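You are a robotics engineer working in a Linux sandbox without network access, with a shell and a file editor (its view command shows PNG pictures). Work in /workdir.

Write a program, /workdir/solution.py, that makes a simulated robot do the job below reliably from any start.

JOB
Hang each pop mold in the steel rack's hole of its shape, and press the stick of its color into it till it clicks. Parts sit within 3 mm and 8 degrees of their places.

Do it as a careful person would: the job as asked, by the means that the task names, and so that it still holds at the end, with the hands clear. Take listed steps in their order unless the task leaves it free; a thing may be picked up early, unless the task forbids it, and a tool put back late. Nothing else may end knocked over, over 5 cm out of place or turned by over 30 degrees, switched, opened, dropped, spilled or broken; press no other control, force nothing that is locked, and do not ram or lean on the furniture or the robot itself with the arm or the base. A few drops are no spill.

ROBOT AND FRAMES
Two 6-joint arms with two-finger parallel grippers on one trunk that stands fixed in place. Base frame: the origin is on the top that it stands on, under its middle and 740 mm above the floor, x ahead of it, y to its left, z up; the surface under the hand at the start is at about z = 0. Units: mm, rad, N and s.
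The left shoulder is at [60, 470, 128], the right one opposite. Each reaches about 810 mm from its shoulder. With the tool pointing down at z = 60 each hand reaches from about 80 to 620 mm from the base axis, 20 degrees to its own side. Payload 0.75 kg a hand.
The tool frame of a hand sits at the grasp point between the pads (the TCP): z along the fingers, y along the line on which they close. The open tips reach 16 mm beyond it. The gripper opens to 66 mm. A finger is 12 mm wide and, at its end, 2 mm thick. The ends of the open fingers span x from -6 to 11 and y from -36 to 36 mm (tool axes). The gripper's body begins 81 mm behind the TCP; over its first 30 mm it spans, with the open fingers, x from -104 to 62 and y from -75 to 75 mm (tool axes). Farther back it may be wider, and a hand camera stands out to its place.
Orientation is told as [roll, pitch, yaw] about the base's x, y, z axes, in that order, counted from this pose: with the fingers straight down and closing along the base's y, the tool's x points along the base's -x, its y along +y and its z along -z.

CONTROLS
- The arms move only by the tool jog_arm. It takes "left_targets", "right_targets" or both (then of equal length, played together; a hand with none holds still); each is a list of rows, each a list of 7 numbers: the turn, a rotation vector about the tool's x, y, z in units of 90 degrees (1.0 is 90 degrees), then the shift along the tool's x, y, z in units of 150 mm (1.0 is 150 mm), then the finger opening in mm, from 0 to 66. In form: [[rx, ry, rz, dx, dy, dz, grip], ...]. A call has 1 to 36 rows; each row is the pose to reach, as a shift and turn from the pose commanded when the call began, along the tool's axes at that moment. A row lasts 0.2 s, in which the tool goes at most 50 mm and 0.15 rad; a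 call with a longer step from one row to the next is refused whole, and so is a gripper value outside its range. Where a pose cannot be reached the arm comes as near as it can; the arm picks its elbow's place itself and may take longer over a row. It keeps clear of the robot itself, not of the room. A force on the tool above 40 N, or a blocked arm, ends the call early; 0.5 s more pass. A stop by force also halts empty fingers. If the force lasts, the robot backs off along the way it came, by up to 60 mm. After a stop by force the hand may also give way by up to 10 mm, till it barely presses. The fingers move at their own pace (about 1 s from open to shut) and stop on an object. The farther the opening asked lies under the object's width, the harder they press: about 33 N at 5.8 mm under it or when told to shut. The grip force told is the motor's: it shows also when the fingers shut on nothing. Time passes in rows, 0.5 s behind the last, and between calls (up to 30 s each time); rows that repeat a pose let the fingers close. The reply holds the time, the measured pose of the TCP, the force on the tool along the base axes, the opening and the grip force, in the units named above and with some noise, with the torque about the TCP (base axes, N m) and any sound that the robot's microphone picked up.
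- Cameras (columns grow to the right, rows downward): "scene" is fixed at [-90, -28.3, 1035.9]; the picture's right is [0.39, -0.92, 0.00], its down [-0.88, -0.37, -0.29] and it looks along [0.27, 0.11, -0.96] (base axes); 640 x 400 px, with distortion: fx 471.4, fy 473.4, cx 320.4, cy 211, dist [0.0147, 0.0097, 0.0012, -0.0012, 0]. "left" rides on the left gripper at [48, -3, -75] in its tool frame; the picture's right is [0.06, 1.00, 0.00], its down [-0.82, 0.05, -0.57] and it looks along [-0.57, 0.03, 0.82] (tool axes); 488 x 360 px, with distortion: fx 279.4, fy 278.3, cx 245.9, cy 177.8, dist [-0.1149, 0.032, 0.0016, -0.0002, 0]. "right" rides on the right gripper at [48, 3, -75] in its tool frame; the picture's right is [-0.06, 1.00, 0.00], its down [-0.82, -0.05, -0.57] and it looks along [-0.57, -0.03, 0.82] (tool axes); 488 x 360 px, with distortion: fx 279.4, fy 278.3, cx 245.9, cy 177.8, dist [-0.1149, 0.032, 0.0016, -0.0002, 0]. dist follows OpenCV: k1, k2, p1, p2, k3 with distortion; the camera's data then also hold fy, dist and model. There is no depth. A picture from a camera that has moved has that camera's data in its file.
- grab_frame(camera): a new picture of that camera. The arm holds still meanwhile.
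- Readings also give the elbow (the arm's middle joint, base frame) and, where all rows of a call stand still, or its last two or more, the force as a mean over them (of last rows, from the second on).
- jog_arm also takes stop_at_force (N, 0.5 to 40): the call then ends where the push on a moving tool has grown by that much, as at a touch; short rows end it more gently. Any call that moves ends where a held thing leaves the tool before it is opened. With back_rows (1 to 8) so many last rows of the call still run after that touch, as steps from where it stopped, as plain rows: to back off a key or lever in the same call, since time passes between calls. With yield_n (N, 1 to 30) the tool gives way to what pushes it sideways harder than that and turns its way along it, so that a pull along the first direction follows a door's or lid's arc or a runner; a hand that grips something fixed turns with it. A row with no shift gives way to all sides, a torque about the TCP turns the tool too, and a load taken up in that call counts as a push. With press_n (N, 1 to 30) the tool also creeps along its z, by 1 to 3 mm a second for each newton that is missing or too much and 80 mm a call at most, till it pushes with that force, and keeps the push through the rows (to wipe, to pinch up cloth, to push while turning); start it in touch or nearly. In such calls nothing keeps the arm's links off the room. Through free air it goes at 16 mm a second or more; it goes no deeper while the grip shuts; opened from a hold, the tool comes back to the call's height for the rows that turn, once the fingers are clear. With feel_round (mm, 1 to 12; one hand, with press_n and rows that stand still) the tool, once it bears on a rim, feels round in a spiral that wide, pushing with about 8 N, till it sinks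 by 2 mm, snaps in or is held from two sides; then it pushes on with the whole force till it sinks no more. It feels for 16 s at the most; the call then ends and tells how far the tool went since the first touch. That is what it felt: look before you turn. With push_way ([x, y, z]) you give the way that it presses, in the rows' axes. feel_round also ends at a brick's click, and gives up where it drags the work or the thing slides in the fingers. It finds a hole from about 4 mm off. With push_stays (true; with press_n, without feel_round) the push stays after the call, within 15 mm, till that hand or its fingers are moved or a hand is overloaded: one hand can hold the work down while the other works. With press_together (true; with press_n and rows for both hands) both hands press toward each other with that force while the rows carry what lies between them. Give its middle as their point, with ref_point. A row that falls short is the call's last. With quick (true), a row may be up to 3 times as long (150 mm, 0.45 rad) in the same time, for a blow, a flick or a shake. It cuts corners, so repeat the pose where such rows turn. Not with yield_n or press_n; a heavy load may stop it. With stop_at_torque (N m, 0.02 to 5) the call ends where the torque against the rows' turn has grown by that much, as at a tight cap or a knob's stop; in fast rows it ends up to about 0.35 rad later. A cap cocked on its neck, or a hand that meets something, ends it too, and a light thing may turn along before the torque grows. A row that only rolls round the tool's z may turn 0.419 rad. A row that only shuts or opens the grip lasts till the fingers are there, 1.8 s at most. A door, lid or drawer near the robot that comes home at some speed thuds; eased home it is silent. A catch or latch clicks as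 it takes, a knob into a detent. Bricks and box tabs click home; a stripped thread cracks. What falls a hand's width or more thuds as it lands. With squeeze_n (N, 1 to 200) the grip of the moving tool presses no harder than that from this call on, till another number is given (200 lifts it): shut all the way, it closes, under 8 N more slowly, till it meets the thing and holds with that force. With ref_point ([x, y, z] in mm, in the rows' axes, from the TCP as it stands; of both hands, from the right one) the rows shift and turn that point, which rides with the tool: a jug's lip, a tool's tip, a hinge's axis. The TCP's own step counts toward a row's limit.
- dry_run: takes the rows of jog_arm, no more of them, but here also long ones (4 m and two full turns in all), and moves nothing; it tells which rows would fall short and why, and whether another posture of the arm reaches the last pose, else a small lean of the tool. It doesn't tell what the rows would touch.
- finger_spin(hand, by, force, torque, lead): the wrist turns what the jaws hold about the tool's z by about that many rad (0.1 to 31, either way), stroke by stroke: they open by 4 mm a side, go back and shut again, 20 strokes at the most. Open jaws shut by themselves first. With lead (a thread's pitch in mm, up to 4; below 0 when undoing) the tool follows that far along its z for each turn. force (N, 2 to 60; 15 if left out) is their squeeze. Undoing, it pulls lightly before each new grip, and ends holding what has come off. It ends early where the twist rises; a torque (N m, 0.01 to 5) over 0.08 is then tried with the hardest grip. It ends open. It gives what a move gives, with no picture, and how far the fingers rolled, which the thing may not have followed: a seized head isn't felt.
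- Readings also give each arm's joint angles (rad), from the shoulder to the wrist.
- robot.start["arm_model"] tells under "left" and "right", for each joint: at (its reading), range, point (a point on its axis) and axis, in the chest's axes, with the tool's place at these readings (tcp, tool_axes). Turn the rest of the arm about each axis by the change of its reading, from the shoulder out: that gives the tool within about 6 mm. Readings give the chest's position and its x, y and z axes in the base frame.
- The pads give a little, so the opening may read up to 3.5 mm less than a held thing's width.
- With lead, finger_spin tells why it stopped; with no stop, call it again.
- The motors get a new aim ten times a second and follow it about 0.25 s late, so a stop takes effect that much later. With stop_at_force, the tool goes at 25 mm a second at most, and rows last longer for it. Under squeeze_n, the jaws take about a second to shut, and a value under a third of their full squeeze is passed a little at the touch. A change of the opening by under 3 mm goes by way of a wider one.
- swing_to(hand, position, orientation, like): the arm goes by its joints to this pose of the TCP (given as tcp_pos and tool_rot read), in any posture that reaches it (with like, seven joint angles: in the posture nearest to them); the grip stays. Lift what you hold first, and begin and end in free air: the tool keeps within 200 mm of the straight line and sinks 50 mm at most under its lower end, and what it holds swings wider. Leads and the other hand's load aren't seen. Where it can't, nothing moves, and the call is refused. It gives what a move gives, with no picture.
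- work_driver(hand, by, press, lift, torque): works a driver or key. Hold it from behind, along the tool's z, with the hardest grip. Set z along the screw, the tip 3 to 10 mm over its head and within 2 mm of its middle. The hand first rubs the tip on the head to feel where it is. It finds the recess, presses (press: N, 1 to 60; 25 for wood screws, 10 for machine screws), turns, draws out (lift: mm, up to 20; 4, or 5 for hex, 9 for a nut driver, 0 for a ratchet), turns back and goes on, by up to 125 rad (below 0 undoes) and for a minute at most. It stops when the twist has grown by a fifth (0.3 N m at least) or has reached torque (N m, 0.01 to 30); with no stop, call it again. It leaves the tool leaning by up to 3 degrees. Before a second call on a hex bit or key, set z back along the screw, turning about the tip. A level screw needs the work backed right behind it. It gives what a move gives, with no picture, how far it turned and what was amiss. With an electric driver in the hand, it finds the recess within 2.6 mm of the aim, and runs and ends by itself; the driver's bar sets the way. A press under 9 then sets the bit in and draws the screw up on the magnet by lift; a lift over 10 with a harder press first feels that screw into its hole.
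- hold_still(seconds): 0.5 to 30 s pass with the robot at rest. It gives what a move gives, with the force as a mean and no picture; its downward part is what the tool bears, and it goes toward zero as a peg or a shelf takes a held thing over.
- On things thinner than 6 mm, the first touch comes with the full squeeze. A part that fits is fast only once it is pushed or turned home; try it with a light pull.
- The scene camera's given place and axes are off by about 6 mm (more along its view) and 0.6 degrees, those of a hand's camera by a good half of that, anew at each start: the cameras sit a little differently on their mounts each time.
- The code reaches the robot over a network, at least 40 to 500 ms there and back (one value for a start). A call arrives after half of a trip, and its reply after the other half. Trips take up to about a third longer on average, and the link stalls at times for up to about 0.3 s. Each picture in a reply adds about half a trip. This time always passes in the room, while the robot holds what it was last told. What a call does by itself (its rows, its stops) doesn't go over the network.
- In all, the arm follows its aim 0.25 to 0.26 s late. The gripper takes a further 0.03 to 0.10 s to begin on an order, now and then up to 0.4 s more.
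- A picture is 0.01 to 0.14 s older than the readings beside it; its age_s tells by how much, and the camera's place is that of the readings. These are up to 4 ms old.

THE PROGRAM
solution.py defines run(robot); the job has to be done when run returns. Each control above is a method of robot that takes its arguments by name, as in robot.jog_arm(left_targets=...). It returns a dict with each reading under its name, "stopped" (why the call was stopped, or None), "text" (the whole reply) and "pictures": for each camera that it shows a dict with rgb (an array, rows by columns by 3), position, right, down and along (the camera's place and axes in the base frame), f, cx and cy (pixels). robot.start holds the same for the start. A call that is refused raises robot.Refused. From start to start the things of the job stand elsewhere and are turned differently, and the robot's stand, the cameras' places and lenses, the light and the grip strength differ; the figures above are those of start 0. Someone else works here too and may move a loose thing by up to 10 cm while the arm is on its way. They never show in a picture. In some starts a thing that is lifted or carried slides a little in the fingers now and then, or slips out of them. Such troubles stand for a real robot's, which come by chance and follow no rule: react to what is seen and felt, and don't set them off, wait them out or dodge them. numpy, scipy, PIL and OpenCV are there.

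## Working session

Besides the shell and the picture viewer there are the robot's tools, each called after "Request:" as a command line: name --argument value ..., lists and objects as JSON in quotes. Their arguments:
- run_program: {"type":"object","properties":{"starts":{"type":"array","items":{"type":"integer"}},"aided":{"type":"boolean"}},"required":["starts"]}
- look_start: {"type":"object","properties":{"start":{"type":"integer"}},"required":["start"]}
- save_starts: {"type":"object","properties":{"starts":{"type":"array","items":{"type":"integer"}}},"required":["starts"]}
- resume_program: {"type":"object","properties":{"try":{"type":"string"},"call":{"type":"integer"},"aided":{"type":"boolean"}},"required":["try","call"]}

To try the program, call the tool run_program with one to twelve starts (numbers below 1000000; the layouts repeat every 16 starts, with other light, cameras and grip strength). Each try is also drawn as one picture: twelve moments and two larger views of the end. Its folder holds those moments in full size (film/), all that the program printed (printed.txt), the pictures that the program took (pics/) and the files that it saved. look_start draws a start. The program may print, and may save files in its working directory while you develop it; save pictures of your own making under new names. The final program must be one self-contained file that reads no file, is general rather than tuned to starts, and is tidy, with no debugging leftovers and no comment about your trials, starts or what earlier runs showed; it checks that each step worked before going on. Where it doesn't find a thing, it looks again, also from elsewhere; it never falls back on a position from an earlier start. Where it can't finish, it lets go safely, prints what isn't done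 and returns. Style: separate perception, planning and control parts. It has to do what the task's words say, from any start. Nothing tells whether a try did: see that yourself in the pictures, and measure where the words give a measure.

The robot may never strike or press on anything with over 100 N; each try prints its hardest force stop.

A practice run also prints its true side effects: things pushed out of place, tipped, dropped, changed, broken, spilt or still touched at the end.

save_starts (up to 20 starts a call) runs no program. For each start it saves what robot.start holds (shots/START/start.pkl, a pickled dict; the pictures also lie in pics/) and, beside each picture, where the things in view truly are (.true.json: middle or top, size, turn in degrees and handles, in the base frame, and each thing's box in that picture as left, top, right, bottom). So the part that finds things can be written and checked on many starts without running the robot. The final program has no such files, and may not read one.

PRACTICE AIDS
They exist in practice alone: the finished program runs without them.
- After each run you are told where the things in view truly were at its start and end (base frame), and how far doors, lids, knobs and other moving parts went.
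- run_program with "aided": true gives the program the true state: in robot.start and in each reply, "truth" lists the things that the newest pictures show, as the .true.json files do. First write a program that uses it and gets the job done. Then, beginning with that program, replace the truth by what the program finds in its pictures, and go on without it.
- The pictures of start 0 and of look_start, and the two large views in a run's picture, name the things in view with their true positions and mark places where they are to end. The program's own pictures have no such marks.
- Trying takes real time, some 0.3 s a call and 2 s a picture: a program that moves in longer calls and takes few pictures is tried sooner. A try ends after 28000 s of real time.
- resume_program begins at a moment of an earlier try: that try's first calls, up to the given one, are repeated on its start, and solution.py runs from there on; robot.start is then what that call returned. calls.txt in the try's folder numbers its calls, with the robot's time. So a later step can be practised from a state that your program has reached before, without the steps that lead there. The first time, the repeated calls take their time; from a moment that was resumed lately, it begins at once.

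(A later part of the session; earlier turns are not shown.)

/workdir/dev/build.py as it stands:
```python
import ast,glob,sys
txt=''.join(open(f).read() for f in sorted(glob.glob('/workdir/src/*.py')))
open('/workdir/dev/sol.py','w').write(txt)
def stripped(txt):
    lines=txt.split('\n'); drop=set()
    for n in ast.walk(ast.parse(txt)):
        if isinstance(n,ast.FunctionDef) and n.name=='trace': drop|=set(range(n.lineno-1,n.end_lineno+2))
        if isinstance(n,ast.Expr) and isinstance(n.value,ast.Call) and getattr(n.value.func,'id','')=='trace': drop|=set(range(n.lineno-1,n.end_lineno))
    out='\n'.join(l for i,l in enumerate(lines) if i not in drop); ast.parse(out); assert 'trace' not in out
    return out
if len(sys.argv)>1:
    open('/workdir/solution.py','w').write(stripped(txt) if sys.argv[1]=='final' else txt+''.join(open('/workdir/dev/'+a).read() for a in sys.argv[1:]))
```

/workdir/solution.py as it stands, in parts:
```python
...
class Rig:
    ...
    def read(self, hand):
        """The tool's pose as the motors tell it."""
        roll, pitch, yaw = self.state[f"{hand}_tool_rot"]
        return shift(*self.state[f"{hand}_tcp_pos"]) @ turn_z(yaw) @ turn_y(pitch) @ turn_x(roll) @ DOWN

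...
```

```bash
cd /workdir && cat src/d_calibration.py src/e_parts.py
```

```text
# =====================================================================================
# Perception: calibrating the arms on the rack
# =====================================================================================

class Calibration:
    """What the motors' readings miss: each joint's zero and each hand camera's seat.

    Both are solved from sightings of the rack and of the fingers, together with the rack's pose.
    An arm's errors are six joint zeros, six for its camera's seat and six for its foot.
    """

    SPREAD = np.r_[np.array([0.6, 0.45, 0.35, 3, 2, 2.5]) * DEG, [0.3 * DEG] * 3, 2, 2, 4,
                   np.array([0.4, 0.4, 0.1]) * DEG, 1, 1, 1]
    RACK_JITTER = np.diag(np.r_[np.array([0.45, 0.15, 0.1]) * DEG, 0.25, 0.25, 0.5] ** 2)
    FINGER_JITTER = np.diag(np.r_[[0.15 * DEG] * 3, 0.4, 0.4, 0.8] ** 2)

    def __init__(self, arms, seats):
        self.arms, self.seats = arms, seats
        self.errors = {hand: np.zeros(len(self.SPREAD)) for hand in HANDS}
        self.finger_sightings, self.rack_sightings, self.racks = [], [], []

    def links(self, hand, q, errors=None):
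        """The true frames of the upper arm, the forearm and the tool for joint readings."""
        errors = self.errors[hand] if errors is None else errors
        foot = self._foot(hand, errors)
        return [foot @ link for link in self.arms[hand].links(q + errors[:6])]

    def _foot(self, hand, errors):
        place = shift(*self.arms[hand].shoulder[:2], 0)
        return place @ to_pose(errors[12:]) @ inverse(place)

    def tool(self, hand, q):
        return self.links(hand, q)[2]

    def seat(self, hand):
        """The camera's true pose in the tool's frame."""
        return self.seats[hand] @ to_pose(self.errors[hand][6:12])

    def joints(self, hand, tool):
        """The joint readings at which the tool truly has these poses."""
        errors = self.errors[hand]
        return self.arms[hand].solve(inverse(self._foot(hand, errors)) @ tool) - errors[:6]

    @property
    def rack(self):
        x, y, angle = self.racks[-1]
        return shift(x, y, RACK_TOP) @ turn_z(angle)

    def rack_stands_at(self, pose):
        """Begin a new account of the rack's pose: it was first found, or has been moved."""
        self.racks.append(np.array([pose[0, 3], pose[1, 3], heading(pose[:3, 0])]))

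    @staticmethod
    def _whitener(information, jitter):
        spread = np.linalg.inv(information + np.diag([10.0] * 3 + [1e-3] * 3)) + jitter
        return np.linalg.inv(np.linalg.cholesky(spread))

    def add_fingers(self, hand, camera, fit):
        whitener = self._whitener(fit.information, self.FINGER_JITTER)
        self.finger_sightings.append((hand, inverse(fit.pose) @ camera, whitener))

    def add_rack(self, hand, q, camera, fit):
        whitener = self._whitener(fit.information / 4, self.RACK_JITTER)
        self.rack_sightings.append((hand, q, len(self.racks) - 1, inverse(fit.pose) @ camera, whitener))

    def solve(self):
        size = len(self.SPREAD)
        racks_before = np.array(self.racks).ravel()
        rack_spread = np.tile([25, 25, 5 * DEG], len(self.racks))

        def soften(error):
            return error / (1 + error @ error / 25) ** 0.4

        def misfits(x):
            errors = dict(zip(HANDS, (x[:size], x[size:2 * size])))
            seats = {hand: self.seats[hand] @ to_pose(errors[hand][6:12]) for hand in HANDS}
            racks = [shift(a, b, RACK_TOP) @ turn_z(c) for a, b, c in x[2 * size:].reshape(-1, 3)]
            out = [errors[hand] / self.SPREAD for hand in HANDS] + [(x[2 * size:] - racks_before) / rack_spread]
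            for hand, camera, whitener in self.finger_sightings:
                out.append(soften(whitener @ to_step(camera @ inverse(seats[hand]))))
            for hand, q, stand, camera, whitener in self.rack_sightings:
                expected = self.links(hand, q, errors[hand])[2] @ seats[hand]
                out.append(soften(whitener @ to_step(camera @ inverse(expected) @ racks[stand])))
            return np.concatenate(out)

        start = np.concatenate([self.errors[hand] for hand in HANDS] + [racks_before])
        scale = np.r_[self.SPREAD, self.SPREAD, rack_spread]
        result = least_squares(lambda step: misfits(start + step * scale), np.zeros(len(start)), method="lm",
                               xtol=1e-4, ftol=1e-4, max_nfev=12 * len(start))
        x = start + result.x * scale
        self.errors = dict(zip(HANDS, (x[:size], x[size:2 * size])))
        self.racks = list(x[2 * size:].reshape(-1, 3))


# =====================================================================================
# Perception: molds and sticks
# =====================================================================================

def part_edges(view, part, pose, spacing):
    """The edges of a part that the camera would see: its contours and, for a mold, its inside."""
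    eye = (inverse(pose) @ view.pose)[:3, 3]
    groups = []
    for solid in part.solids:
        local = carry(inverse(view.pose) @ pose, solid.corners)
        flat = local[:, :2] / np.maximum(local[:, 2:], 1.0)
        hull = cv2.convexHull(flat.astype(np.float32), returnPoints=False)[:, 0]
        edges = Edges.along(solid.corners[hull], spacing, outline=True)
        shown = np.ones(len(edges), bool)
        for rest in part.solids:
            if rest is not solid and len(edges):
                shown &= ~rest.blocks(eye, edges.points, 0.3)
                edges.outline &= ~rest.blocks(eye, eye + 4 * (edges.points - eye), 0.0)
        groups.append(edges[shown])
    if eye[2] > 0:
        for depth, line in enumerate(part.openings):
            edges = Edges.along(line, spacing)
            for nearer in part.openings[:depth]:
                share = (nearer[0, 2] - eye[2]) / (edges.points[:, 2] - eye[2])
                edges = edges[within(nearer, eye + share[:, None] * (edges.points - eye), 0.8)]
            groups.append(edges)
    return Edges.join(groups)


def within(outline, points, margin):
    """Which points lie inside a convex, anticlockwise outline by more than the margin."""
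    sides = unit(np.roll(outline, -1, 0) - outline)
    offsets = points[:, None] - outline
    return (sides[:, 0] * offsets[..., 1] - sides[:, 1] * offsets[..., 0] > margin).all(1)


def fit_part(view, part, pose, prior, reaches, screens=()):
    spacing = max(2.0, 3 * np.linalg.norm(pose[:3, 3] - view.pose[:3, 3]) / view.focal[0])
    own = view.mask(part.colour)
    foreign = cv2.erode(((view.labels >= 0) & ~own).astype(np.float32), np.ones((5, 5)))

    def model(trial):
        edges = part_edges(view, part, trial, spacing)
        covered = sample(foreign, view.project(edges.points, trial)[None])[0] > 0.5
        return edges[view.unscreened(edges.points, trial, screens) & ~covered]

    fit = fit_edges(view, model, pose, prior, reaches, own.astype(np.float32), bleed=0.4)
    fit.share = fit.count / max(len(part_edges(view, part, fit.pose, spacing)), 1)
    return fit


def resting_prior(part, pose):
    """A prior that says how a part in about this pose must rest: level, or on its flange and one end."""
    if min(lean(pose), np.pi - lean(pose)) < 6 * DEG:
        loose = near(pose, 20 * DEG, 8.0)
        return lambda trial: np.r_[loose(trial), trial[:2, 2] / (0.15 * DEG)]

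    def lows(trial):
        heights = [(solid.corners @ trial[2, :3]).min() + trial[2, 3] for solid in part.solids]
        return np.array([heights[0], min(heights[1:])])

    top = min((0.0, BLOCK_TOP, RACK_TOP), key=lambda z: abs(lows(pose)[0] - z))
    loose = near(pose, 12 * DEG, 10.0)
    return lambda trial: np.r_[loose(trial), (lows(trial) - top) / 2.5, np.diff(lows(trial)) / 0.15]


def track_part(view, part, pose, screens=()):
    """Refine a pose that is nearly right. The part is taken to be at rest, unless the picture says otherwise."""
    reaches = (8, 6, 4, 3, 2, 2)
    free = fit_part(view, part, pose, near(pose, 8 * DEG, 8.0), reaches, screens)
    settled = fit_part(view, part, pose, resting_prior(part, pose), reaches, screens)
    return settled if settled.support > 0.9 * free.support else free


def refine_guesses(view, part, guesses, screens=()):
    """The best fit from rough poses whose turn about the part's own axis is unknown."""
    rough = [fit_part(view, part, trial, near(trial, (DEG, DEG, 8 * DEG), 15), (10, 7, 4), screens)
             for guess in guesses for trial in guess @ turn_z(part.rolls)]
    rough.sort(key=lambda fit: -fit.merit)
    fits = [track_part(view, part, fit.pose, screens) for fit in rough[:3]]
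    return max(fits, key=lambda fit: fit.merit, default=None)


def turned_by_shape(view, mold, pose, screens=()):
    """A mold's pose with the turn that its inside shows, if that is clearly a better one.

    Most of its edges are round, so it fits fairly well at any turn.
    """
    fits = [fit_part(view, mold, start, near(start, (0.5 * DEG, 0.5 * DEG, 6 * DEG), 0.6), (4, 3, 2, 2), screens)
            for start in pose @ turn_z(mold.rolls)]
    best = max(fits, key=lambda fit: fit.merit)
    return best.pose if best.merit > 1.12 * fits[0].merit else pose


def turned_by_handle(view, pose):
    """A stick's pose with the turn that the end face of its handle shows, if that is clearly a better one."""
    if unit((inverse(pose) @ view.pose)[:3, 3] - (0, 0, HANDLE_TOP))[2] < 0.6:
        return pose
    cell, turns, image = 0.4, np.arange(90) * 2 * DEG, np.log(view.rgb + 0.06)
    x, y = np.meshgrid(*[np.arange(-42, 43) * cell] * 2)
    grid = np.dstack([x, y, np.full_like(x, HANDLE_TOP - 1.2)])
    centred = np.exp(-0.5 * (x * x + y * y) / 6 ** 2) * (np.hypot(x, y) < 5)

    def score(turn):
        face, total = sample(image, view.project(grid, pose @ turn_z(turn))), 0
        for axis, (reach, length) in enumerate((HANDLE_HALF[::-1], HANDLE_HALF)):
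            along, offset = int(2 * (length - 2.5) / cell) | 1, round((reach - 0.8) / cell)
            side, across = ((along, 1), (1, 5)) if axis == 0 else ((1, along), (5, 1))
            slope = np.linalg.norm(cv2.blur(np.gradient(face, cell, axis=axis), side), axis=2)
            edge = cv2.blur(slope / (slope + 0.4), across)
            total = total + along * (np.roll(edge, offset, axis) + np.roll(edge, -offset, axis))
        return (total * centred).max()

    scores = np.array([score(turn) for turn in turns])
    return pose @ turn_z(off_symmetry(turns[scores.argmax()], 2)) if scores.max() > 1.12 * scores[0] else pose


def silhouette_guesses(view, part, own, tops):
    """Resting poses whose silhouettes best cover patches of a mask, best first, with their scores.

    tops(spot) gives the heights of what the part could rest on there.
    """
    hidden = np.zeros(own.shape, np.uint8)
    for pose, solid, _ in view.screens:
        view.paint(hidden, pose, [solid])
    worth = np.where(own, 1.0, np.where(view.labels == View.NEUTRAL, -1.0, -0.4) * (hidden == 0)).astype(np.float32)
    best = []
    for pixel, spot, area in patches(view, own, 40.0):
        if 350 < area < 25000:
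            kept = []
            guesses = patch_guesses(view, part, worth, pixel, spot, area, tops(spot))
            for score, pose in sorted(guesses, key=lambda guess: -guess[0]):
                new_way = all(way_up(pose) != way_up(known) for _, known in kept)
                if new_way or (len(kept) < 4 and not any(alike(pose, known, 20, 25 * DEG) for _, known in kept)):
                    kept.append((score, pose))
            best += kept
    return sorted(best, key=lambda guess: -guess[0])


def patch_guesses(view, part, worth, pixel, spot, area, heights):
    """Slide the silhouette of each resting pose over one patch."""
    size, margin, per_mm = 130, 22, 0.55
    scale = per_mm * np.linalg.norm(spot - view.pose[:3, 3]) / view.focal[0]
    origin = pixel - size / 2 / scale
    matrix = np.c_[scale * np.eye(2), (0.5 - origin) * scale - 0.5]
    window = cv2.warpAffine(cv2.GaussianBlur(worth, (0, 0), 0.4 / scale), matrix, (size, size))
    for (odds, resting), height in itertools.product(part.rests, heights):
        if carry(resting, part.hull)[:, 2].min() + height < -10:
            continue
        middle = carry(resting, part.middle[None])[0]
        spot = view.at_height(pixel, middle[2] + height)
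        pose = moved(resting, spot - middle)
        stencil = view.paint(np.zeros((size - 2 * margin,) * 2, np.uint8), pose, part.solids,
                             origin + margin / scale, scale).astype(np.float32)
        _, score, _, corner = cv2.minMaxLoc(cv2.matchTemplate(window, stencil, cv2.TM_CCORR))
        found = view.at_height(pixel + (np.array(corner) - margin) / scale, spot[2])
        if found is not None:
            covered = max(stencil.sum(), 1)
            score *= odds * (0.9 if height and lean(pose) > 0.1 else 1)
            yield score / np.clip(area * per_mm ** 2, covered, 1.6 * covered), moved(pose, found - spot)


def alike(a, b, distance, angle):
    """Whether two poses of a part have about the same place and axis."""
    return np.linalg.norm(a[:3, 3] - b[:3, 3]) < distance and a[:3, 2] @ b[:3, 2] > np.cos(angle)


def bears_out(view, part, pose, screens=()):
    """Whether a picture has the part's colour where a pose puts it, as far as that is in sight."""
    points = part.hull * (0.8, 0.8, 0.9)
    pixels = view.project(points[view.unscreened(points, pose, screens)], pose)
    return len(pixels) < 3 or sample(view.mask(part.colour).astype(np.float32), pixels[None]).mean() > 0.55


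def measure_grasp(view, tool, hold, gap):
    """Where a held part really sits: the tool's pose in its frame, or None if it is not seen."""
    expected = tool @ inverse(hold.grasp)
    pinch = tool @ shift(*PINCH)

    def tried(swing, slide, reaches=(14, 10, 6, 4, 3, 2, 2)):
        start = pinch @ shift(0, 0, slide) @ turn_y(swing) @ inverse(pinch) @ expected
        carrier = inverse(start) @ pinch
        loose = near(start @ carrier, (2.5 * DEG, 8 * DEG, 6 * DEG), (4, 0.7, 4))
        return fit_part(view, hold.part, start, lambda pose: loose(pose @ carrier), reaches)

    def merit(trial):
        """The farther a fit has the part swing in the fingers, the better it has to be."""
        return trial.merit / (1 + min(apart(trial.pose, expected)[1] / (35 * DEG), 0.25))

    fit = max(tried(0, 0, (4, 3, 2, 2)), tried(0, 0), key=merit)
    if fit.quality < 0.65:
        fits = [tried(swing * DEG, slide) for swing in range(-60, 61, 12) for slide in (-4, 3, 10)]
        fit = max([fit, *fits], key=merit)
    if fit.quality < 0.45 or fit.support < 15:
        return None
    if isinstance(hold.part, Mold):
        return inverse(turned_by_shape(view, hold.part, fit.pose)) @ tool
    by_handle = hold.width / 2 in HANDLE_HALF
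    return inverse(rolled_in_fingers(view, tool, hold, gap, fit.pose) if by_handle else fit.pose) @ tool


def rolled_in_fingers(view, tool, hold, gap, pose):
    """The pose of a stick that is held by its handle, with its roll put right.

    Fingers square up a handle that they hold the narrow way. The wide way it can stay rolled between
    two of its corners: then their gap tells by how much, and the picture which way round.
    """
    wide = hold.width / 2 == HANDLE_HALF[0]
    corner = np.subtract(HANDLE_HALF, HANDLE_ROUNDING)
    off_diagonal = np.arccos(min(((gap + PAD_GIVE) / 2 - HANDLE_ROUNDING) / np.hypot(*corner), 1))
    size, beyond = heading(corner) - off_diagonal, heading(corner) + off_diagonal
    rolled = wide and size > 3 * DEG
    pose = turned_by_handle(view, pose) if rolled else pose
    roll = off_symmetry(heading((inverse(pose) @ tool)[:3, 1]) + (0 if wide else np.pi / 2), 2)
    if not rolled:
        return pose @ turn_z(roll)
    if abs(abs(roll) - beyond) < 12 * DEG:
        return pose

    def merit(way):
        start = pose @ turn_z(roll + way * max(size, 8 * DEG))
        return fit_part(view, hold.part, start, near(start, (2 * DEG, 2 * DEG, 0.3 * DEG), 1.5), (4, 3, 2, 2)).merit

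    lasting = size if size > 16 * DEG else 0.7 * size        # a slight roll may square up as the stick is pressed
    return pose @ turn_z(roll + max((-1, 1), key=merit) * lasting)
```

```bash
cd /workdir && python3 dev/build.py final && python3 dev/names.py solution.py | grep -v "unused local" | cut -c1-200; grep -n -i -E "trace|pickle|open\(|truth|TODO" solution.py | head; python3 -c "
import importlib.util as u
s=u.spec_from_file_location('s','/workdir/solution.py'); m=u.module_from_spec(s); import sys; sys.modules['s']=m; s.loader.exec_module(m); print('ok',len(open('/workdir/solution.py').read().split('\n')))"; cp solution.py dev/final_v3.py
```

```text
unused globals ['run']
unused methods []
unknown attrs ['Refused', 'T', 'add', 'all', 'any', 'append', 'argmax', 'argmin', 'astype', 'clear', 'discard', 'dry_run', 'equations', 'get', 'grab_frame', 'index', 'items', 'jog_arm', 'max', 'mean',
ok 2511
```

Request:
run_program --starts '[5000,5001,5002,5003,5004,5005,5006,5007,5008,5009,5010,5011]'

```text
start 5000: the program ran to its end; ended at 1496 s after 713 calls; force stops 0; side effects: none; picture: runs/028_start5000/film.png
truly, at the start (base frame, mm): steel mold rack middle [235.0, 100.0, 36.0], turned -90.0 degrees; red pop mold middle [371.0, 143.0, 41.0], turned -69.0 degrees; yellow pop mold middle [392.0, 317.0, 41.0], turned -94.0 degrees; green pop mold middle [209.0, 348.0, 41.0], turned 125.0 degrees; purple pop mold middle [198.0, 436.0, 41.0], turned -8.0 degrees; orange pop mold middle [226.0, 545.0, 41.0], turned 142.0 degrees; red pop stick middle [102.0, 81.0, 24.0], turned 68.0 degrees; yellow pop stick middle [210.0, -331.0, 27.0], turned -117.0 degrees; green pop stick middle [149.0, 221.0, 27.0], turned -12.0 degrees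; purple pop stick middle [97.0, -318.0, 24.0], turned -3.0 degrees; orange pop stick middle [339.0, -203.0, 27.0], turned -32.0 degrees; drying block middle [245.0, -205.0, 26.0], turned -90.0 degrees
truly, at the end (base frame, mm): steel mold rack middle [235.0, 100.0, 36.0], turned -90.0 degrees; red pop mold middle [235.0, 163.0, 49.0], turned -88.0 degrees; yellow pop mold middle [235.0, -28.0, 49.0], turned 0.0 degrees; green pop mold middle [235.0, 35.0, 49.0], turned 89.0 degrees; purple pop mold middle [235.0, 227.0, 49.0], turned -90.0 degrees; orange pop mold middle [234.0, 100.0, 49.0], turned 31.0 degrees; red pop stick middle [235.0, 163.0, 88.0], turned -90.0 degrees; yellow pop stick middle [235.0, -28.0, 88.0], turned 90.0 degrees; green pop stick middle [235.0, 35.0, 88.0], turned -91.0 degrees; purple pop stick middle [235.0, 227.0, 88.0], turned 90.0 degrees; orange pop stick middle [234.0, 100.0, 88.0], turned -90.0 degrees; drying block middle [245.0, -205.0, 26.0], turned -90.0 degrees

start 5001: the program ran to its end; ended at 1393 s after 772 calls; force stops 0; side effects: none; picture: runs/028_start5001/film.png
truly, at the start (base frame, mm): steel mold rack middle [239.0, -45.0, 36.0], turned 11.0 degrees; red pop mold middle [25.0, 290.0, 41.0], turned 102.0 degrees; yellow pop mold middle [31.0, 213.0, 41.0], turned -101.0 degrees; green pop mold middle [443.0, 240.0, 41.0], turned 154.0 degrees; purple pop mold middle [288.0, 302.0, 41.0], turned -54.0 degrees; orange pop mold middle [394.0, 108.0, 41.0], turned -60.0 degrees; red pop stick middle [151.0, -213.0, 56.0], turned 41.0 degrees; yellow pop stick middle [392.0, -317.0, 27.0], turned -6.0 degrees; green pop stick middle [203.0, -404.0, 23.0], turned -34.0 degrees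; purple pop stick middle [114.0, -254.0, 27.0], turned -92.0 degrees; orange pop stick middle [487.0, -177.0, 27.0], turned 92.0 degrees; drying block middle [219.0, -241.0, 26.0], turned -90.0 degrees; ice pop leaflet middle [641.0, -85.0, 133.0], turned -86.0 degrees
truly, at the end (base frame, mm): steel mold rack middle [243.0, -42.0, 36.0], turned 10.0 degrees; red pop mold middle [181.0, -53.0, 49.0], turned -126.0 degrees; yellow pop mold middle [370.0, -21.0, 49.0], turned -170.0 degrees; green pop mold middle [307.0, -32.0, 49.0], turned -169.0 degrees; purple pop mold middle [118.0, -64.0, 49.0], turned -110.0 degrees; orange pop mold middle [243.0, -43.0, 49.0], turned -50.0 degrees; red pop stick middle [181.0, -53.0, 88.0], turned 10.0 degrees; yellow pop stick middle [370.0, -21.0, 88.0], turned 10.0 degrees; green pop stick middle [307.0, -32.0, 88.0], turned 9.0 degrees; purple pop stick middle [118.0, -64.0, 88.0], turned 10.0 degrees; orange pop stick middle [243.0, -43.0, 88.0], turned 10.0 degrees; drying block middle [219.0, -241.0, 26.0], turned -90.0 degrees

start 5002: the program ran to its end; ended at 1211 s after 627 calls; force stops 0; side effects: none; picture: runs/028_start5002/film.png
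truly, at the start (base frame, mm): steel mold rack middle [337.0, -18.0, 36.0], turned -93.0 degrees; red pop mold middle [211.0, -97.0, 41.0], turned -33.0 degrees; yellow pop mold middle [308.0, 208.0, 41.0], turned 63.0 degrees; green pop mold middle [223.0, 57.0, 41.0], turned -141.0 degrees; purple pop mold middle [272.0, 314.0, 41.0], turned -4.0 degrees; orange pop mold middle [448.0, 214.0, 41.0], turned 134.0 degrees; red pop stick middle [112.0, -201.0, 27.0], turned -19.0 degrees; yellow pop stick middle [403.0, -329.0, 23.0], turned -41.0 degrees; green pop stick middle [277.0, -239.0, 57.0], turned -90.0 degrees; purple pop stick middle [389.0, -441.0, 27.0], turned -58.0 degrees; orange pop stick middle [27.0, -233.0, 27.0], turned -48.0 degrees; drying block middle [245.0, -305.0, 26.0], turned -90.0 degrees; ice pop leaflet middle [538.0, -77.0, 133.0], turned -95.0 degrees
truly, at the end (base frame, mm): steel mold rack middle [337.0, -18.0, 36.0], turned -93.0 degrees; red pop mold middle [341.0, 46.0, 49.0], turned 74.0 degrees; yellow pop mold middle [329.0, -146.0, 49.0], turned 86.0 degrees; green pop mold middle [334.0, -81.0, 49.0], turned -94.0 degrees; purple pop mold middle [343.0, 109.0, 49.0], turned 27.0 degrees; orange pop mold middle [337.0, -18.0, 49.0], turned 88.0 degrees; red pop stick middle [341.0, 46.0, 88.0], turned 87.0 degrees; yellow pop stick middle [329.0, -146.0, 88.0], turned -90.0 degrees; green pop stick middle [334.0, -81.0, 88.0], turned -93.0 degrees; purple pop stick middle [343.0, 109.0, 88.0], turned -94.0 degrees; orange pop stick middle [337.0, -18.0, 88.0], turned -93.0 degrees; drying block middle [245.0, -305.0, 26.0], turned -90.0 degrees

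start 5003: the program ran to its end; ended at 1274 s after 694 calls; force stops 0; side effects: none; picture: runs/028_start5003/film.png
truly, at the start (base frame, mm): steel mold rack middle [240.0, -87.0, 36.0], turned -86.0 degrees; red pop mold middle [98.0, 238.0, 41.0], turned 64.0 degrees; yellow pop mold middle [119.0, 27.0, 41.0], turned 91.0 degrees; green pop mold middle [293.0, 144.0, 41.0], turned -53.0 degrees; purple pop mold middle [186.0, 280.0, 41.0], turned 81.0 degrees; orange pop mold middle [531.0, 140.0, 41.0], turned -157.0 degrees; red pop stick middle [151.0, -262.0, 27.0], turned -160.0 degrees; yellow pop stick middle [330.0, -157.0, 27.0], turned -36.0 degrees; green pop stick middle [439.0, -419.0, 27.0], turned 9.0 degrees; purple pop stick middle [150.0, -63.0, 27.0], turned -59.0 degrees; orange pop stick middle [376.0, -244.0, 27.0], turned -9.0 degrees; drying block middle [245.0, -405.0, 26.0], turned -90.0 degrees; pop bag carton middle [670.0, 390.0, 85.0], turned -97.0 degrees; ice pop leaflet middle [563.0, -212.0, 133.0], turned -92.0 degrees
truly, at the end (base frame, mm): steel mold rack middle [240.0, -87.0, 36.0], turned -86.0 degrees; red pop mold middle [236.0, -24.0, 49.0], turned -159.0 degrees; yellow pop mold middle [247.0, -214.0, 49.0], turned 94.0 degrees; green pop mold middle [244.0, -150.0, 49.0], turned 93.0 degrees; purple pop mold middle [232.0, 40.0, 49.0], turned 33.0 degrees; orange pop mold middle [240.0, -86.0, 49.0], turned 154.0 degrees; red pop stick middle [236.0, -24.0, 88.0], turned 93.0 degrees; yellow pop stick middle [247.0, -214.0, 88.0], turned 93.0 degrees; green pop stick middle [244.0, -150.0, 88.0], turned -86.0 degrees; purple pop stick middle [232.0, 40.0, 88.0], turned 93.0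 degrees; orange pop stick middle [240.0, -86.0, 88.0], turned -86.0 degrees; drying block middle [245.0, -405.0, 26.0], turned -90.0 degrees; ice pop leaflet middle [563.0, -212.0, 133.0], turned -92.0 degrees

start 5004: the program ran to its end; ended at 1413 s after 624 calls; force stops 0; side effects: none; picture: runs/028_start5004/film.png
truly, at the start (base frame, mm): steel mold rack middle [291.0, 55.0, 36.0], turned 179.0 degrees; red pop mold middle [176.0, 307.0, 41.0], turned -46.0 degrees; yellow pop mold middle [263.0, 173.0, 41.0], turned 47.0 degrees; purple pop mold middle [317.0, 256.0, 41.0], turned -93.0 degrees; orange pop mold middle [208.0, 382.0, 21.0], turned -96.0 degrees; red pop stick middle [65.0, -273.0, 56.0], turned -25.0 degrees; yellow pop stick middle [343.0, -147.0, 27.0], turned 42.0 degrees; green pop stick middle [44.0, -121.0, 27.0], turned -57.0 degrees; purple pop stick middle [386.0, -271.0, 27.0], turned 76.0 degrees; orange pop stick middle [373.0, -202.0, 27.0], turned -55.0 degrees; drying block middle [136.0, -254.0, 26.0], turned -101.0 degrees; ice pop leaflet middle [617.0, 89.0, 133.0], turned -81.0 degrees
truly, at the end (base frame, mm): steel mold rack middle [291.0, 55.0, 36.0], turned 179.0 degrees; red pop mold middle [355.0, 55.0, 49.0], turned -27.0 degrees; purple pop mold middle [419.0, 52.0, 49.0], turned 59.0 degrees; orange pop mold middle [291.0, 56.0, 49.0], turned -61.0 degrees; red pop stick middle [355.0, 55.0, 88.0], turned -179.0 degrees; yellow pop stick middle [164.0, 58.0, 88.0], turned 179.0 degrees; green pop stick middle [227.0, 57.0, 88.0], turned 178.0 degrees; purple pop stick middle [419.0, 52.0, 88.0], turned 179.0 degrees; orange pop stick middle [291.0, 56.0, 88.0], turned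 -2.0 degrees; drying block middle [136.0, -254.0, 26.0], turned -101.0 degrees

start 5005: the program ran to its end; ended at 1660 s after 760 calls; force stops 0; side effects: none; picture: runs/028_start5005/film.png
truly, at the start (base frame, mm): steel mold rack middle [235.0, 100.0, 36.0], turned -90.0 degrees; red pop mold middle [414.0, 365.0, 41.0], turned 69.0 degrees; yellow pop mold middle [135.0, 294.0, 41.0], turned -173.0 degrees; green pop mold middle [37.0, 96.0, 41.0], turned -176.0 degrees; purple pop mold middle [420.0, 253.0, 41.0], turned -21.0 degrees; orange pop mold middle [192.0, 405.0, 41.0], turned 127.0 degrees; red pop stick middle [159.0, -139.0, 27.0], turned -157.0 degrees; green pop stick middle [52.0, -96.0, 27.0], turned 31.0 degrees; purple pop stick middle [327.0, -81.0, 27.0], turned 81.0 degrees; orange pop stick middle [324.0, 0.0, 27.0], turned 133.0 degrees; drying block middle [245.0, -205.0, 26.0], turned -90.0 degrees; ice pop leaflet middle [594.0, 162.0, 133.0], turned -98.0 degrees
truly, at the end (base frame, mm): steel mold rack middle [235.0, 100.0, 36.0], turned -90.0 degrees; yellow pop mold middle [235.0, -27.0, 49.0], turned 0.0 degrees; green pop mold middle [235.0, 36.0, 49.0], turned 90.0 degrees; red pop stick middle [235.0, 163.0, 88.0], turned 90.0 degrees; yellow pop stick middle [235.0, -27.0, 88.0], turned 90.0 degrees; green pop stick middle [235.0, 36.0, 88.0], turned 88.0 degrees; purple pop stick middle [236.0, 228.0, 88.0], turned 90.0 degrees; orange pop stick middle [235.0, 99.0, 88.0], turned -90.0 degrees; drying block middle [245.0, -205.0, 26.0], turned -90.0 degrees

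start 5006: the program ran to its end; ended at 1705 s after 797 calls; force stops 0; side effects: none; picture: runs/028_start5006/film.png
truly, at the start (base frame, mm): steel mold rack middle [197.0, -63.0, 36.0], turned 79.0 degrees; red pop mold middle [107.0, 236.0, 41.0], turned 143.0 degrees; yellow pop mold middle [387.0, -109.0, 41.0], turned 43.0 degrees; green pop mold middle [275.0, 252.0, 41.0], turned 122.0 degrees; purple pop mold middle [429.0, 202.0, 41.0], turned -4.0 degrees; orange pop mold middle [168.0, 341.0, 41.0], turned -20.0 degrees; red pop stick middle [96.0, -199.0, 27.0], turned 152.0 degrees; yellow pop stick middle [490.0, -564.0, 27.0], turned -98.0 degrees; green pop stick middle [357.0, -409.0, 27.0], turned 171.0 degrees; purple pop stick middle [310.0, -521.0, 27.0], turned -64.0 degrees; orange pop stick middle [413.0, -321.0, 27.0], turned -82.0 degrees; drying block middle [245.0, -405.0, 26.0], turned -90.0 degrees; pop bag carton middle [670.0, 390.0, 85.0], turned -97.0 degrees
truly, at the end (base frame, mm): steel mold rack middle [198.0, -65.0, 36.0], turned 79.0 degrees; red pop mold middle [186.0, -127.0, 49.0], turned -64.0 degrees; yellow pop mold middle [222.0, 60.0, 49.0], turned 79.0 degrees; green pop mold middle [210.0, -3.0, 49.0], turned 79.0 degrees; purple pop mold middle [174.0, -190.0, 49.0], turned -161.0 degrees; orange pop mold middle [197.0, -64.0, 49.0], turned 79.0 degrees; red pop stick middle [186.0, -127.0, 88.0], turned -101.0 degrees; yellow pop stick middle [222.0, 60.0, 88.0], turned 79.0 degrees; green pop stick middle [210.0, -3.0, 88.0], turned -103.0 degrees; purple pop stick middle [174.0, -190.0, 88.0], turned -102.0 degrees; orange pop stick middle [197.0, -64.0, 88.0], turned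 79.0 degrees; drying block middle [245.0, -405.0, 26.0], turned -90.0 degrees

start 5007: the program ran to its end; ended at 1362 s after 698 calls; force stops 0; side effects: none; picture: runs/028_start5007/film.png
truly, at the start (base frame, mm): steel mold rack middle [227.0, -17.0, 36.0], turned -90.0 degrees; red pop mold middle [59.0, 255.0, 41.0], turned 83.0 degrees; yellow pop mold middle [261.0, 217.0, 41.0], turned 102.0 degrees; green pop mold middle [346.0, 325.0, 41.0], turned 56.0 degrees; purple pop mold middle [354.0, 160.0, 41.0], turned 151.0 degrees; orange pop mold middle [239.0, 511.0, 41.0], turned -119.0 degrees; red pop stick middle [430.0, -190.0, 27.0], turned 154.0 degrees; yellow pop stick middle [282.0, -465.0, 27.0], turned 106.0 degrees; green pop stick middle [410.0, -34.0, 27.0], turned 82.0 degrees; purple pop stick middle [153.0, -143.0, 27.0], turned -154.0 degrees; orange pop stick middle [456.0, -85.0, 27.0], turned 80.0 degrees; drying block middle [245.0, -305.0, 26.0], turned -90.0 degrees; ice pop leaflet middle [599.0, -86.0, 133.0], turned -103.0 degrees
truly, at the end (base frame, mm): steel mold rack middle [227.0, -17.0, 36.0], turned -90.0 degrees; red pop mold middle [227.0, 46.0, 49.0], turned 113.0 degrees; yellow pop mold middle [227.0, -145.0, 49.0], turned -91.0 degrees; green pop mold middle [227.0, -81.0, 49.0], turned 90.0 degrees; orange pop mold middle [227.0, -16.0, 49.0], turned 150.0 degrees; red pop stick middle [227.0, 46.0, 88.0], turned -89.0 degrees; yellow pop stick middle [227.0, -145.0, 88.0], turned 90.0 degrees; green pop stick middle [227.0, -81.0, 88.0], turned 90.0 degrees; purple pop stick middle [227.0, 112.0, 88.0], turned 90.0 degrees; orange pop stick middle [227.0, -16.0, 88.0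], turned 90.0 degrees; drying block middle [245.0, -305.0, 26.0], turned -90.0 degrees

start 5008: the program ran to its end; ended at 1323 s after 707 calls; force stops 0; side effects: none; picture: runs/028_start5008/film.png
truly, at the start (base frame, mm): steel mold rack middle [196.0, 82.0, 36.0], turned 65.0 degrees; red pop mold middle [129.0, 326.0, 41.0], turned -3.0 degrees; yellow pop mold middle [392.0, 152.0, 41.0], turned 146.0 degrees; green pop mold middle [394.0, 310.0, 41.0], turned -98.0 degrees; purple pop mold middle [228.0, 348.0, 41.0], turned -17.0 degrees; orange pop mold middle [227.0, 449.0, 41.0], turned -73.0 degrees; red pop stick middle [283.0, 20.0, 27.0], turned -70.0 degrees; yellow pop stick middle [16.0, -225.0, 27.0], turned -41.0 degrees; green pop stick middle [424.0, -165.0, 27.0], turned -8.0 degrees; purple pop stick middle [140.0, -215.0, 27.0], turned -55.0 degrees; orange pop stick middle [356.0, -143.0, 27.0], turned -137.0 degrees; drying block middle [245.0, -255.0, 26.0], turned -90.0 degrees; ice pop leaflet middle [549.0, 77.0, 133.0], turned -88.0 degrees
truly, at the end (base frame, mm): steel mold rack middle [196.0, 82.0, 36.0], turned 65.0 degrees; red pop mold middle [169.0, 24.0, 49.0], turned -12.0 degrees; yellow pop mold middle [250.0, 199.0, 49.0], turned 155.0 degrees; green pop mold middle [223.0, 140.0, 49.0], turned -115.0 degrees; purple pop mold middle [142.0, -34.0, 49.0], turned -54.0 degrees; orange pop mold middle [196.0, 81.0, 49.0], turned -115.0 degrees; red pop stick middle [169.0, 24.0, 88.0], turned 65.0 degrees; yellow pop stick middle [250.0, 199.0, 88.0], turned -115.0 degrees; green pop stick middle [223.0, 140.0, 88.0], turned -115.0 degrees; purple pop stick middle [142.0, -34.0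, 88.0], turned 65.0 degrees; orange pop stick middle [196.0, 81.0, 88.0], turned 62.0 degrees; drying block middle [245.0, -255.0, 26.0], turned -90.0 degrees

start 5009: the program ran to its end; ended at 1221 s after 602 calls; force stops 0; side effects: none; picture: runs/028_start5009/film.png
truly, at the start (base frame, mm): steel mold rack middle [236.0, 15.0, 36.0], turned 85.0 degrees; red pop mold middle [242.0, 256.0, 41.0], turned 69.0 degrees; yellow pop mold middle [261.0, 345.0, 41.0], turned 15.0 degrees; green pop mold middle [379.0, 66.0, 41.0], turned 56.0 degrees; purple pop mold middle [36.0, 290.0, 41.0], turned 43.0 degrees; orange pop mold middle [382.0, 281.0, 41.0], turned 109.0 degrees; red pop stick middle [150.0, -159.0, 27.0], turned 44.0 degrees; yellow pop stick middle [425.0, 2.0, 27.0], turned 169.0 degrees; green pop stick middle [515.0, -302.0, 27.0], turned 9.0 degrees; purple pop stick middle [414.0, -248.0, 27.0], turned 18.0 degrees; orange pop stick middle [137.0, -258.0, 57.0], turned 62.0 degrees; ice pop leaflet middle [606.0, 131.0, 133.0], turned -82.0 degrees; drying block middle [201.0, -298.0, 26.0], turned -90.0 degrees
truly, at the end (base frame, mm): steel mold rack middle [236.0, 15.0, 36.0], turned 85.0 degrees; red pop mold middle [231.0, -49.0, 49.0], turned 55.0 degrees; yellow pop mold middle [248.0, 143.0, 49.0], turned -5.0 degrees; green pop mold middle [241.0, 78.0, 49.0], turned 84.0 degrees; orange pop mold middle [236.0, 15.0, 49.0], turned 85.0 degrees; red pop stick middle [231.0, -49.0, 88.0], turned 84.0 degrees; yellow pop stick middle [248.0, 143.0, 88.0], turned 85.0 degrees; green pop stick middle [241.0, 78.0, 88.0], turned -95.0 degrees; purple pop stick middle [225.0, -112.0, 88.0],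 turned -94.0 degrees; orange pop stick middle [236.0, 15.0, 88.0], turned 85.0 degrees; drying block middle [201.0, -298.0, 26.0], turned -90.0 degrees

start 5010: the program ran to its end; ended at 1429 s after 715 calls; force stops 0; side effects: none; picture: runs/028_start5010/film.png
truly, at the start (base frame, mm): steel mold rack middle [244.0, 42.0, 36.0], turned -93.0 degrees; red pop mold middle [354.0, 30.0, 41.0], turned -60.0 degrees; yellow pop mold middle [141.0, 269.0, 41.0], turned -103.0 degrees; green pop mold middle [114.0, 104.0, 41.0], turned 115.0 degrees; purple pop mold middle [282.0, 359.0, 41.0], turned -72.0 degrees; orange pop mold middle [397.0, 191.0, 41.0], turned -180.0 degrees; red pop stick middle [117.0, -218.0, 27.0], turned -67.0 degrees; yellow pop stick middle [262.0, -455.0, 27.0], turned -115.0 degrees; green pop stick middle [411.0, -313.0, 27.0], turned -16.0 degrees; purple pop stick middle [150.0, -169.0, 27.0], turned 81.0 degrees; orange pop stick middle [388.0, -22.0, 27.0], turned 32.0 degrees; drying block middle [250.0, -266.0, 26.0], turned -92.0 degrees; ice pop leaflet middle [629.0, -51.0, 133.0], turned -91.0 degrees
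truly, at the end (base frame, mm): steel mold rack middle [244.0, 42.0, 36.0], turned -93.0 degrees; yellow pop mold middle [237.0, -85.0, 49.0], turned 88.0 degrees; green pop mold middle [241.0, -22.0, 49.0], turned -93.0 degrees; red pop stick middle [247.0, 106.0, 88.0], turned -93.0 degrees; yellow pop stick middle [237.0, -85.0, 88.0], turned -93.0 degrees; green pop stick middle [241.0, -22.0, 88.0], turned -93.0 degrees; purple pop stick middle [250.0, 171.0, 88.0], turned -93.0 degrees; orange pop stick middle [244.0, 42.0, 88.0], turned -92.0 degrees; drying block middle [250.0, -266.0, 26.0], turned -92.0 degrees

start 5011: the program ran to its end; ended at 1566 s after 700 calls; force stops 0; side effects: none; picture: runs/028_start5011/film.png
truly, at the start (base frame, mm): steel mold rack middle [261.0, 98.0, 36.0], turned -85.0 degrees; red pop mold middle [142.0, 159.0, 41.0], turned 88.0 degrees; yellow pop mold middle [368.0, 556.0, 41.0], turned 77.0 degrees; green pop mold middle [245.0, 515.0, 41.0], turned 52.0 degrees; purple pop mold middle [412.0, 218.0, 41.0], turned -35.0 degrees; orange pop mold middle [273.0, 361.0, 41.0], turned -12.0 degrees; red pop stick middle [420.0, -436.0, 27.0], turned -159.0 degrees; yellow pop stick middle [383.0, -122.0, 27.0], turned 5.0 degrees; green pop stick middle [24.0, -256.0, 27.0], turned 77.0 degrees; purple pop stick middle [92.0, 13.0, 27.0], turned 20.0 degrees; orange pop stick middle [339.0, -27.0, 27.0], turned -62.0 degrees; drying block middle [245.0, -205.0, 26.0], turned -90.0 degrees; ice pop leaflet middle [612.0, 191.0, 133.0], turned -101.0 degrees
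truly, at the end (base frame, mm): steel mold rack middle [261.0, 98.0, 36.0], turned -85.0 degrees; yellow pop mold middle [272.0, -29.0, 49.0], turned 5.0 degrees; green pop mold middle [267.0, 33.0, 49.0], turned -85.0 degrees; red pop stick middle [255.0, 161.0, 88.0], turned -86.0 degrees; yellow pop stick middle [272.0, -29.0, 88.0], turned -85.0 degrees; green pop stick middle [267.0, 33.0, 88.0], turned 95.0 degrees; purple pop stick middle [250.0, 226.0, 88.0], turned 95.0 degrees; orange pop stick middle [262.0, 97.0, 88.0], turned -85.0 degrees; drying block middle [245.0, -205.0, 26.0], turned -90.0 degrees
```

```bash
cd /workdir && cmp solution.py dev/final_v3.py && cmp solution.py runs/028_start5000/solution.py && echo same; for r in runs/028_*; do echo "$r printed=$(wc -c < $r/printed.txt) calls=$(wc -l < $r/calls.txt) pics=$(ls $r/pics | grep -c png)"; done; cat runs/028_*/printed.txt | head; head -5 runs/028_start5001/calls.txt | cut -c1-200; ls runs/028_start5001/film; cat dev/sheet.py
```

```text
same
runs/028_start5000 printed=0 calls=713 pics=143
runs/028_start5001 printed=0 calls=772 pics=133
runs/028_start5002 printed=0 calls=627 pics=124
runs/028_start5003 printed=0 calls=694 pics=133
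runs/028_start5004 printed=0 calls=624 pics=129
runs/028_start5005 printed=0 calls=760 pics=148
runs/028_start5006 printed=0 calls=797 pics=145
runs/028_start5007 printed=0 calls=698 pics=135
runs/028_start5008 printed=0 calls=707 pics=130
runs/028_start5009 printed=0 calls=602 pics=120
runs/028_start5010 printed=0 calls=715 pics=136
runs/028_start5011 printed=0 calls=700 pics=132
1 9.2 s jog_arm
2 11.7 s jog_arm
3 11.8 s grab_frame
4 20.7 s jog_arm
5 20.8 s grab_frame
00_0s.png
01_45s.png
02_110s.png
03_152s.png
04_214s.png
05_331s.png
06_462s.png
07_709s.png
08_828s.png
09_973s.png
10_1201s.png
11_1393s.png
# contact sheet of a try's own pictures between two times
import sys,glob,cv2,numpy as np
run,t0,t1=sys.argv[1],float(sys.argv[2]),float(sys.argv[3]); W=int(sys.argv[4]) if len(sys.argv)>4 else 216
T={int(l.split()[0]):float(l.split()[1]) for l in open(f'/workdir/runs/{run}/calls.txt') if l[0].isdigit()}
ims=[]
for f in sorted(glob.glob(f'/workdir/runs/{run}/pics/*.png'),key=lambda f:int(f.split('/')[-1].split('_')[0])):
    n=int(f.split('/')[-1].split('_')[0])
    if t0<=T.get(n,0)<=t1:
        im=cv2.resize(cv2.imread(f),(W,W*360//488),interpolation=cv2.INTER_AREA)
        cv2.putText(im,f"{n} {f.split('_')[-1][0]} {T.get(n,0):.0f}s",(3,13),0,0.42,(0,0,255),1); ims.append(im)
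c=1512//W
while len(ims)%c: ims.append(np.zeros_like(ims[0]))
cv2.imwrite('/workdir/view/a.png',np.vstack([np.hstack(ims[i:i+c]) for i in range(0,len(ims),c)])); print(len(ims))
```

View /workdir/runs/028_start5001/film.png

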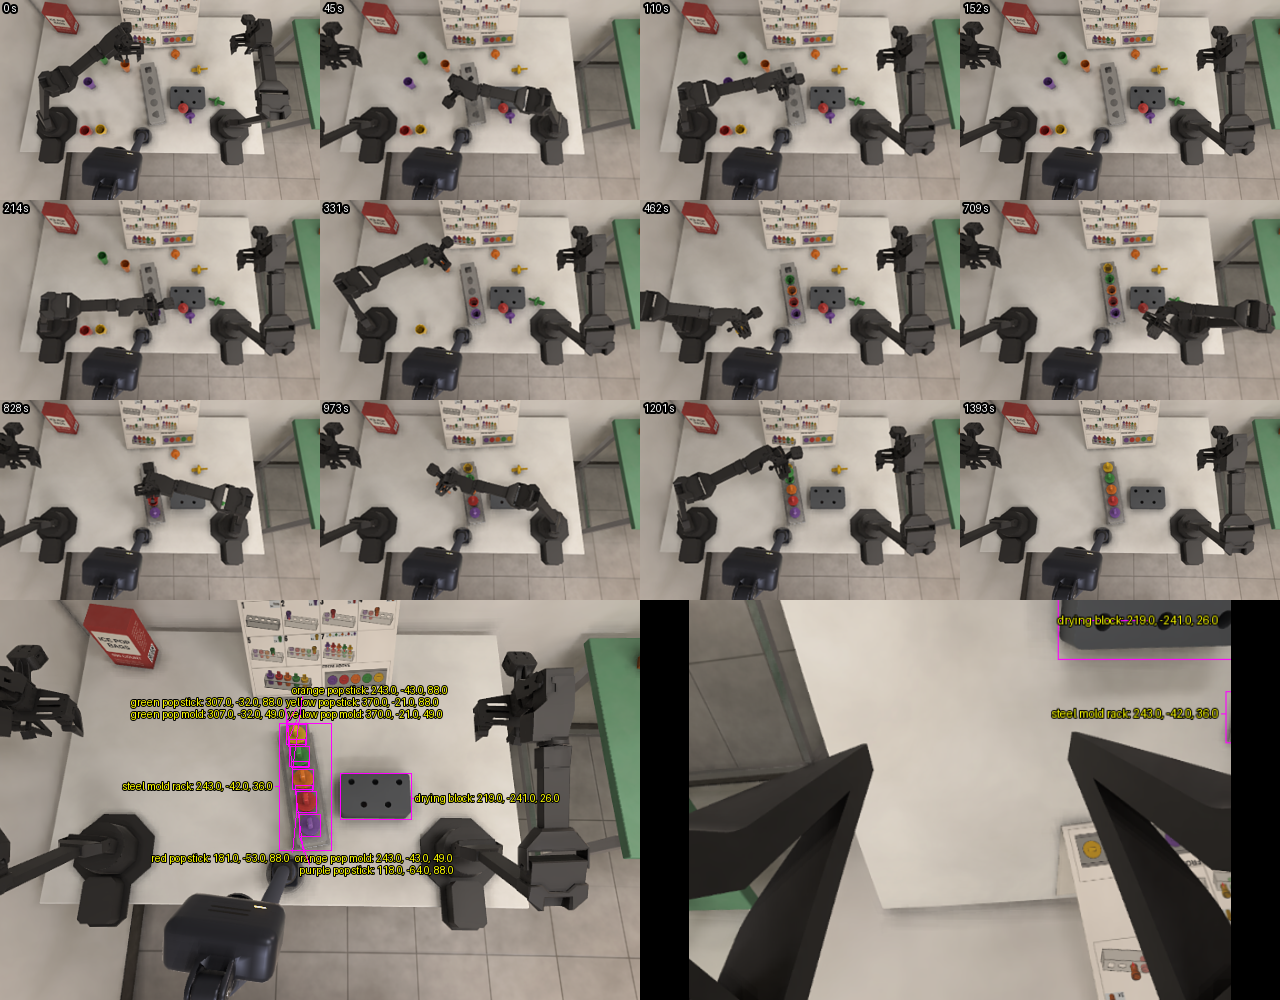

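```bash
cd /workdir && cat > dev/sheet2.py <<'EOF'
# contact sheet of all of a try's own pictures (optionally a range of picture numbers)
import sys,glob,cv2,numpy as np
run,out=sys.argv[1],sys.argv[2]; W=int(sys.argv[3]) if len(sys.argv)>3 else 126
lo,hi=(int(sys.argv[4]),int(sys.argv[5])) if len(sys.argv)>5 else (0,10**6)
ims=[]
fs=sorted(glob.glob(f'/workdir/runs/{run}/pics/*.png'),key=lambda f:int(f.split('/')[-1].split('_')[0]))
for f in (fs[18:] if lo==0 else fs):
    n=int(f.split('/')[-1].split('_')[0])
    if lo<=n<=hi:
        im=cv2.resize(cv2.imread(f),(W,W*360//488),interpolation=cv2.INTER_AREA)
        cv2.putText(im,f"{n}{f.split('_')[-1][0]}",(2,11),0,0.38,(0,0,255),1); ims.append(im)
c=1512//W
while len(ims)%c: ims.append(np.zeros_like(ims[0]))
cv2.imwrite(f'/workdir/view/{out}.png',np.vstack([np.hstack(ims[i:i+c]) for i in range(0,len(ims),c)])); print(run,len(ims))
EOF
for s in 5000 5001 5002 5003 5004 5005 5006 5007 5008 5009 5010 5011; do python3 dev/sheet2.py 028_start$s s$s; done | tr '\n' ' '; ls runs/028_start5001/pics | sort -n | sed -n '1,12p' | tr '\n' ' '
```

```text
028_start5000 132 028_start5001 120 028_start5002 108 028_start5003 120 028_start5004 120 028_start5005 132 028_start5006 132 028_start5007 120 028_start5008 120 028_start5009 108 028_start5010 120 028_start5011 120 000_left.json 000_left.png 000_right.json 000_right.png 000_scene.json 000_scene.png 004_scene.json 004_scene.png 007_right.json 007_right.png 009_right.json 009_right.png 
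```

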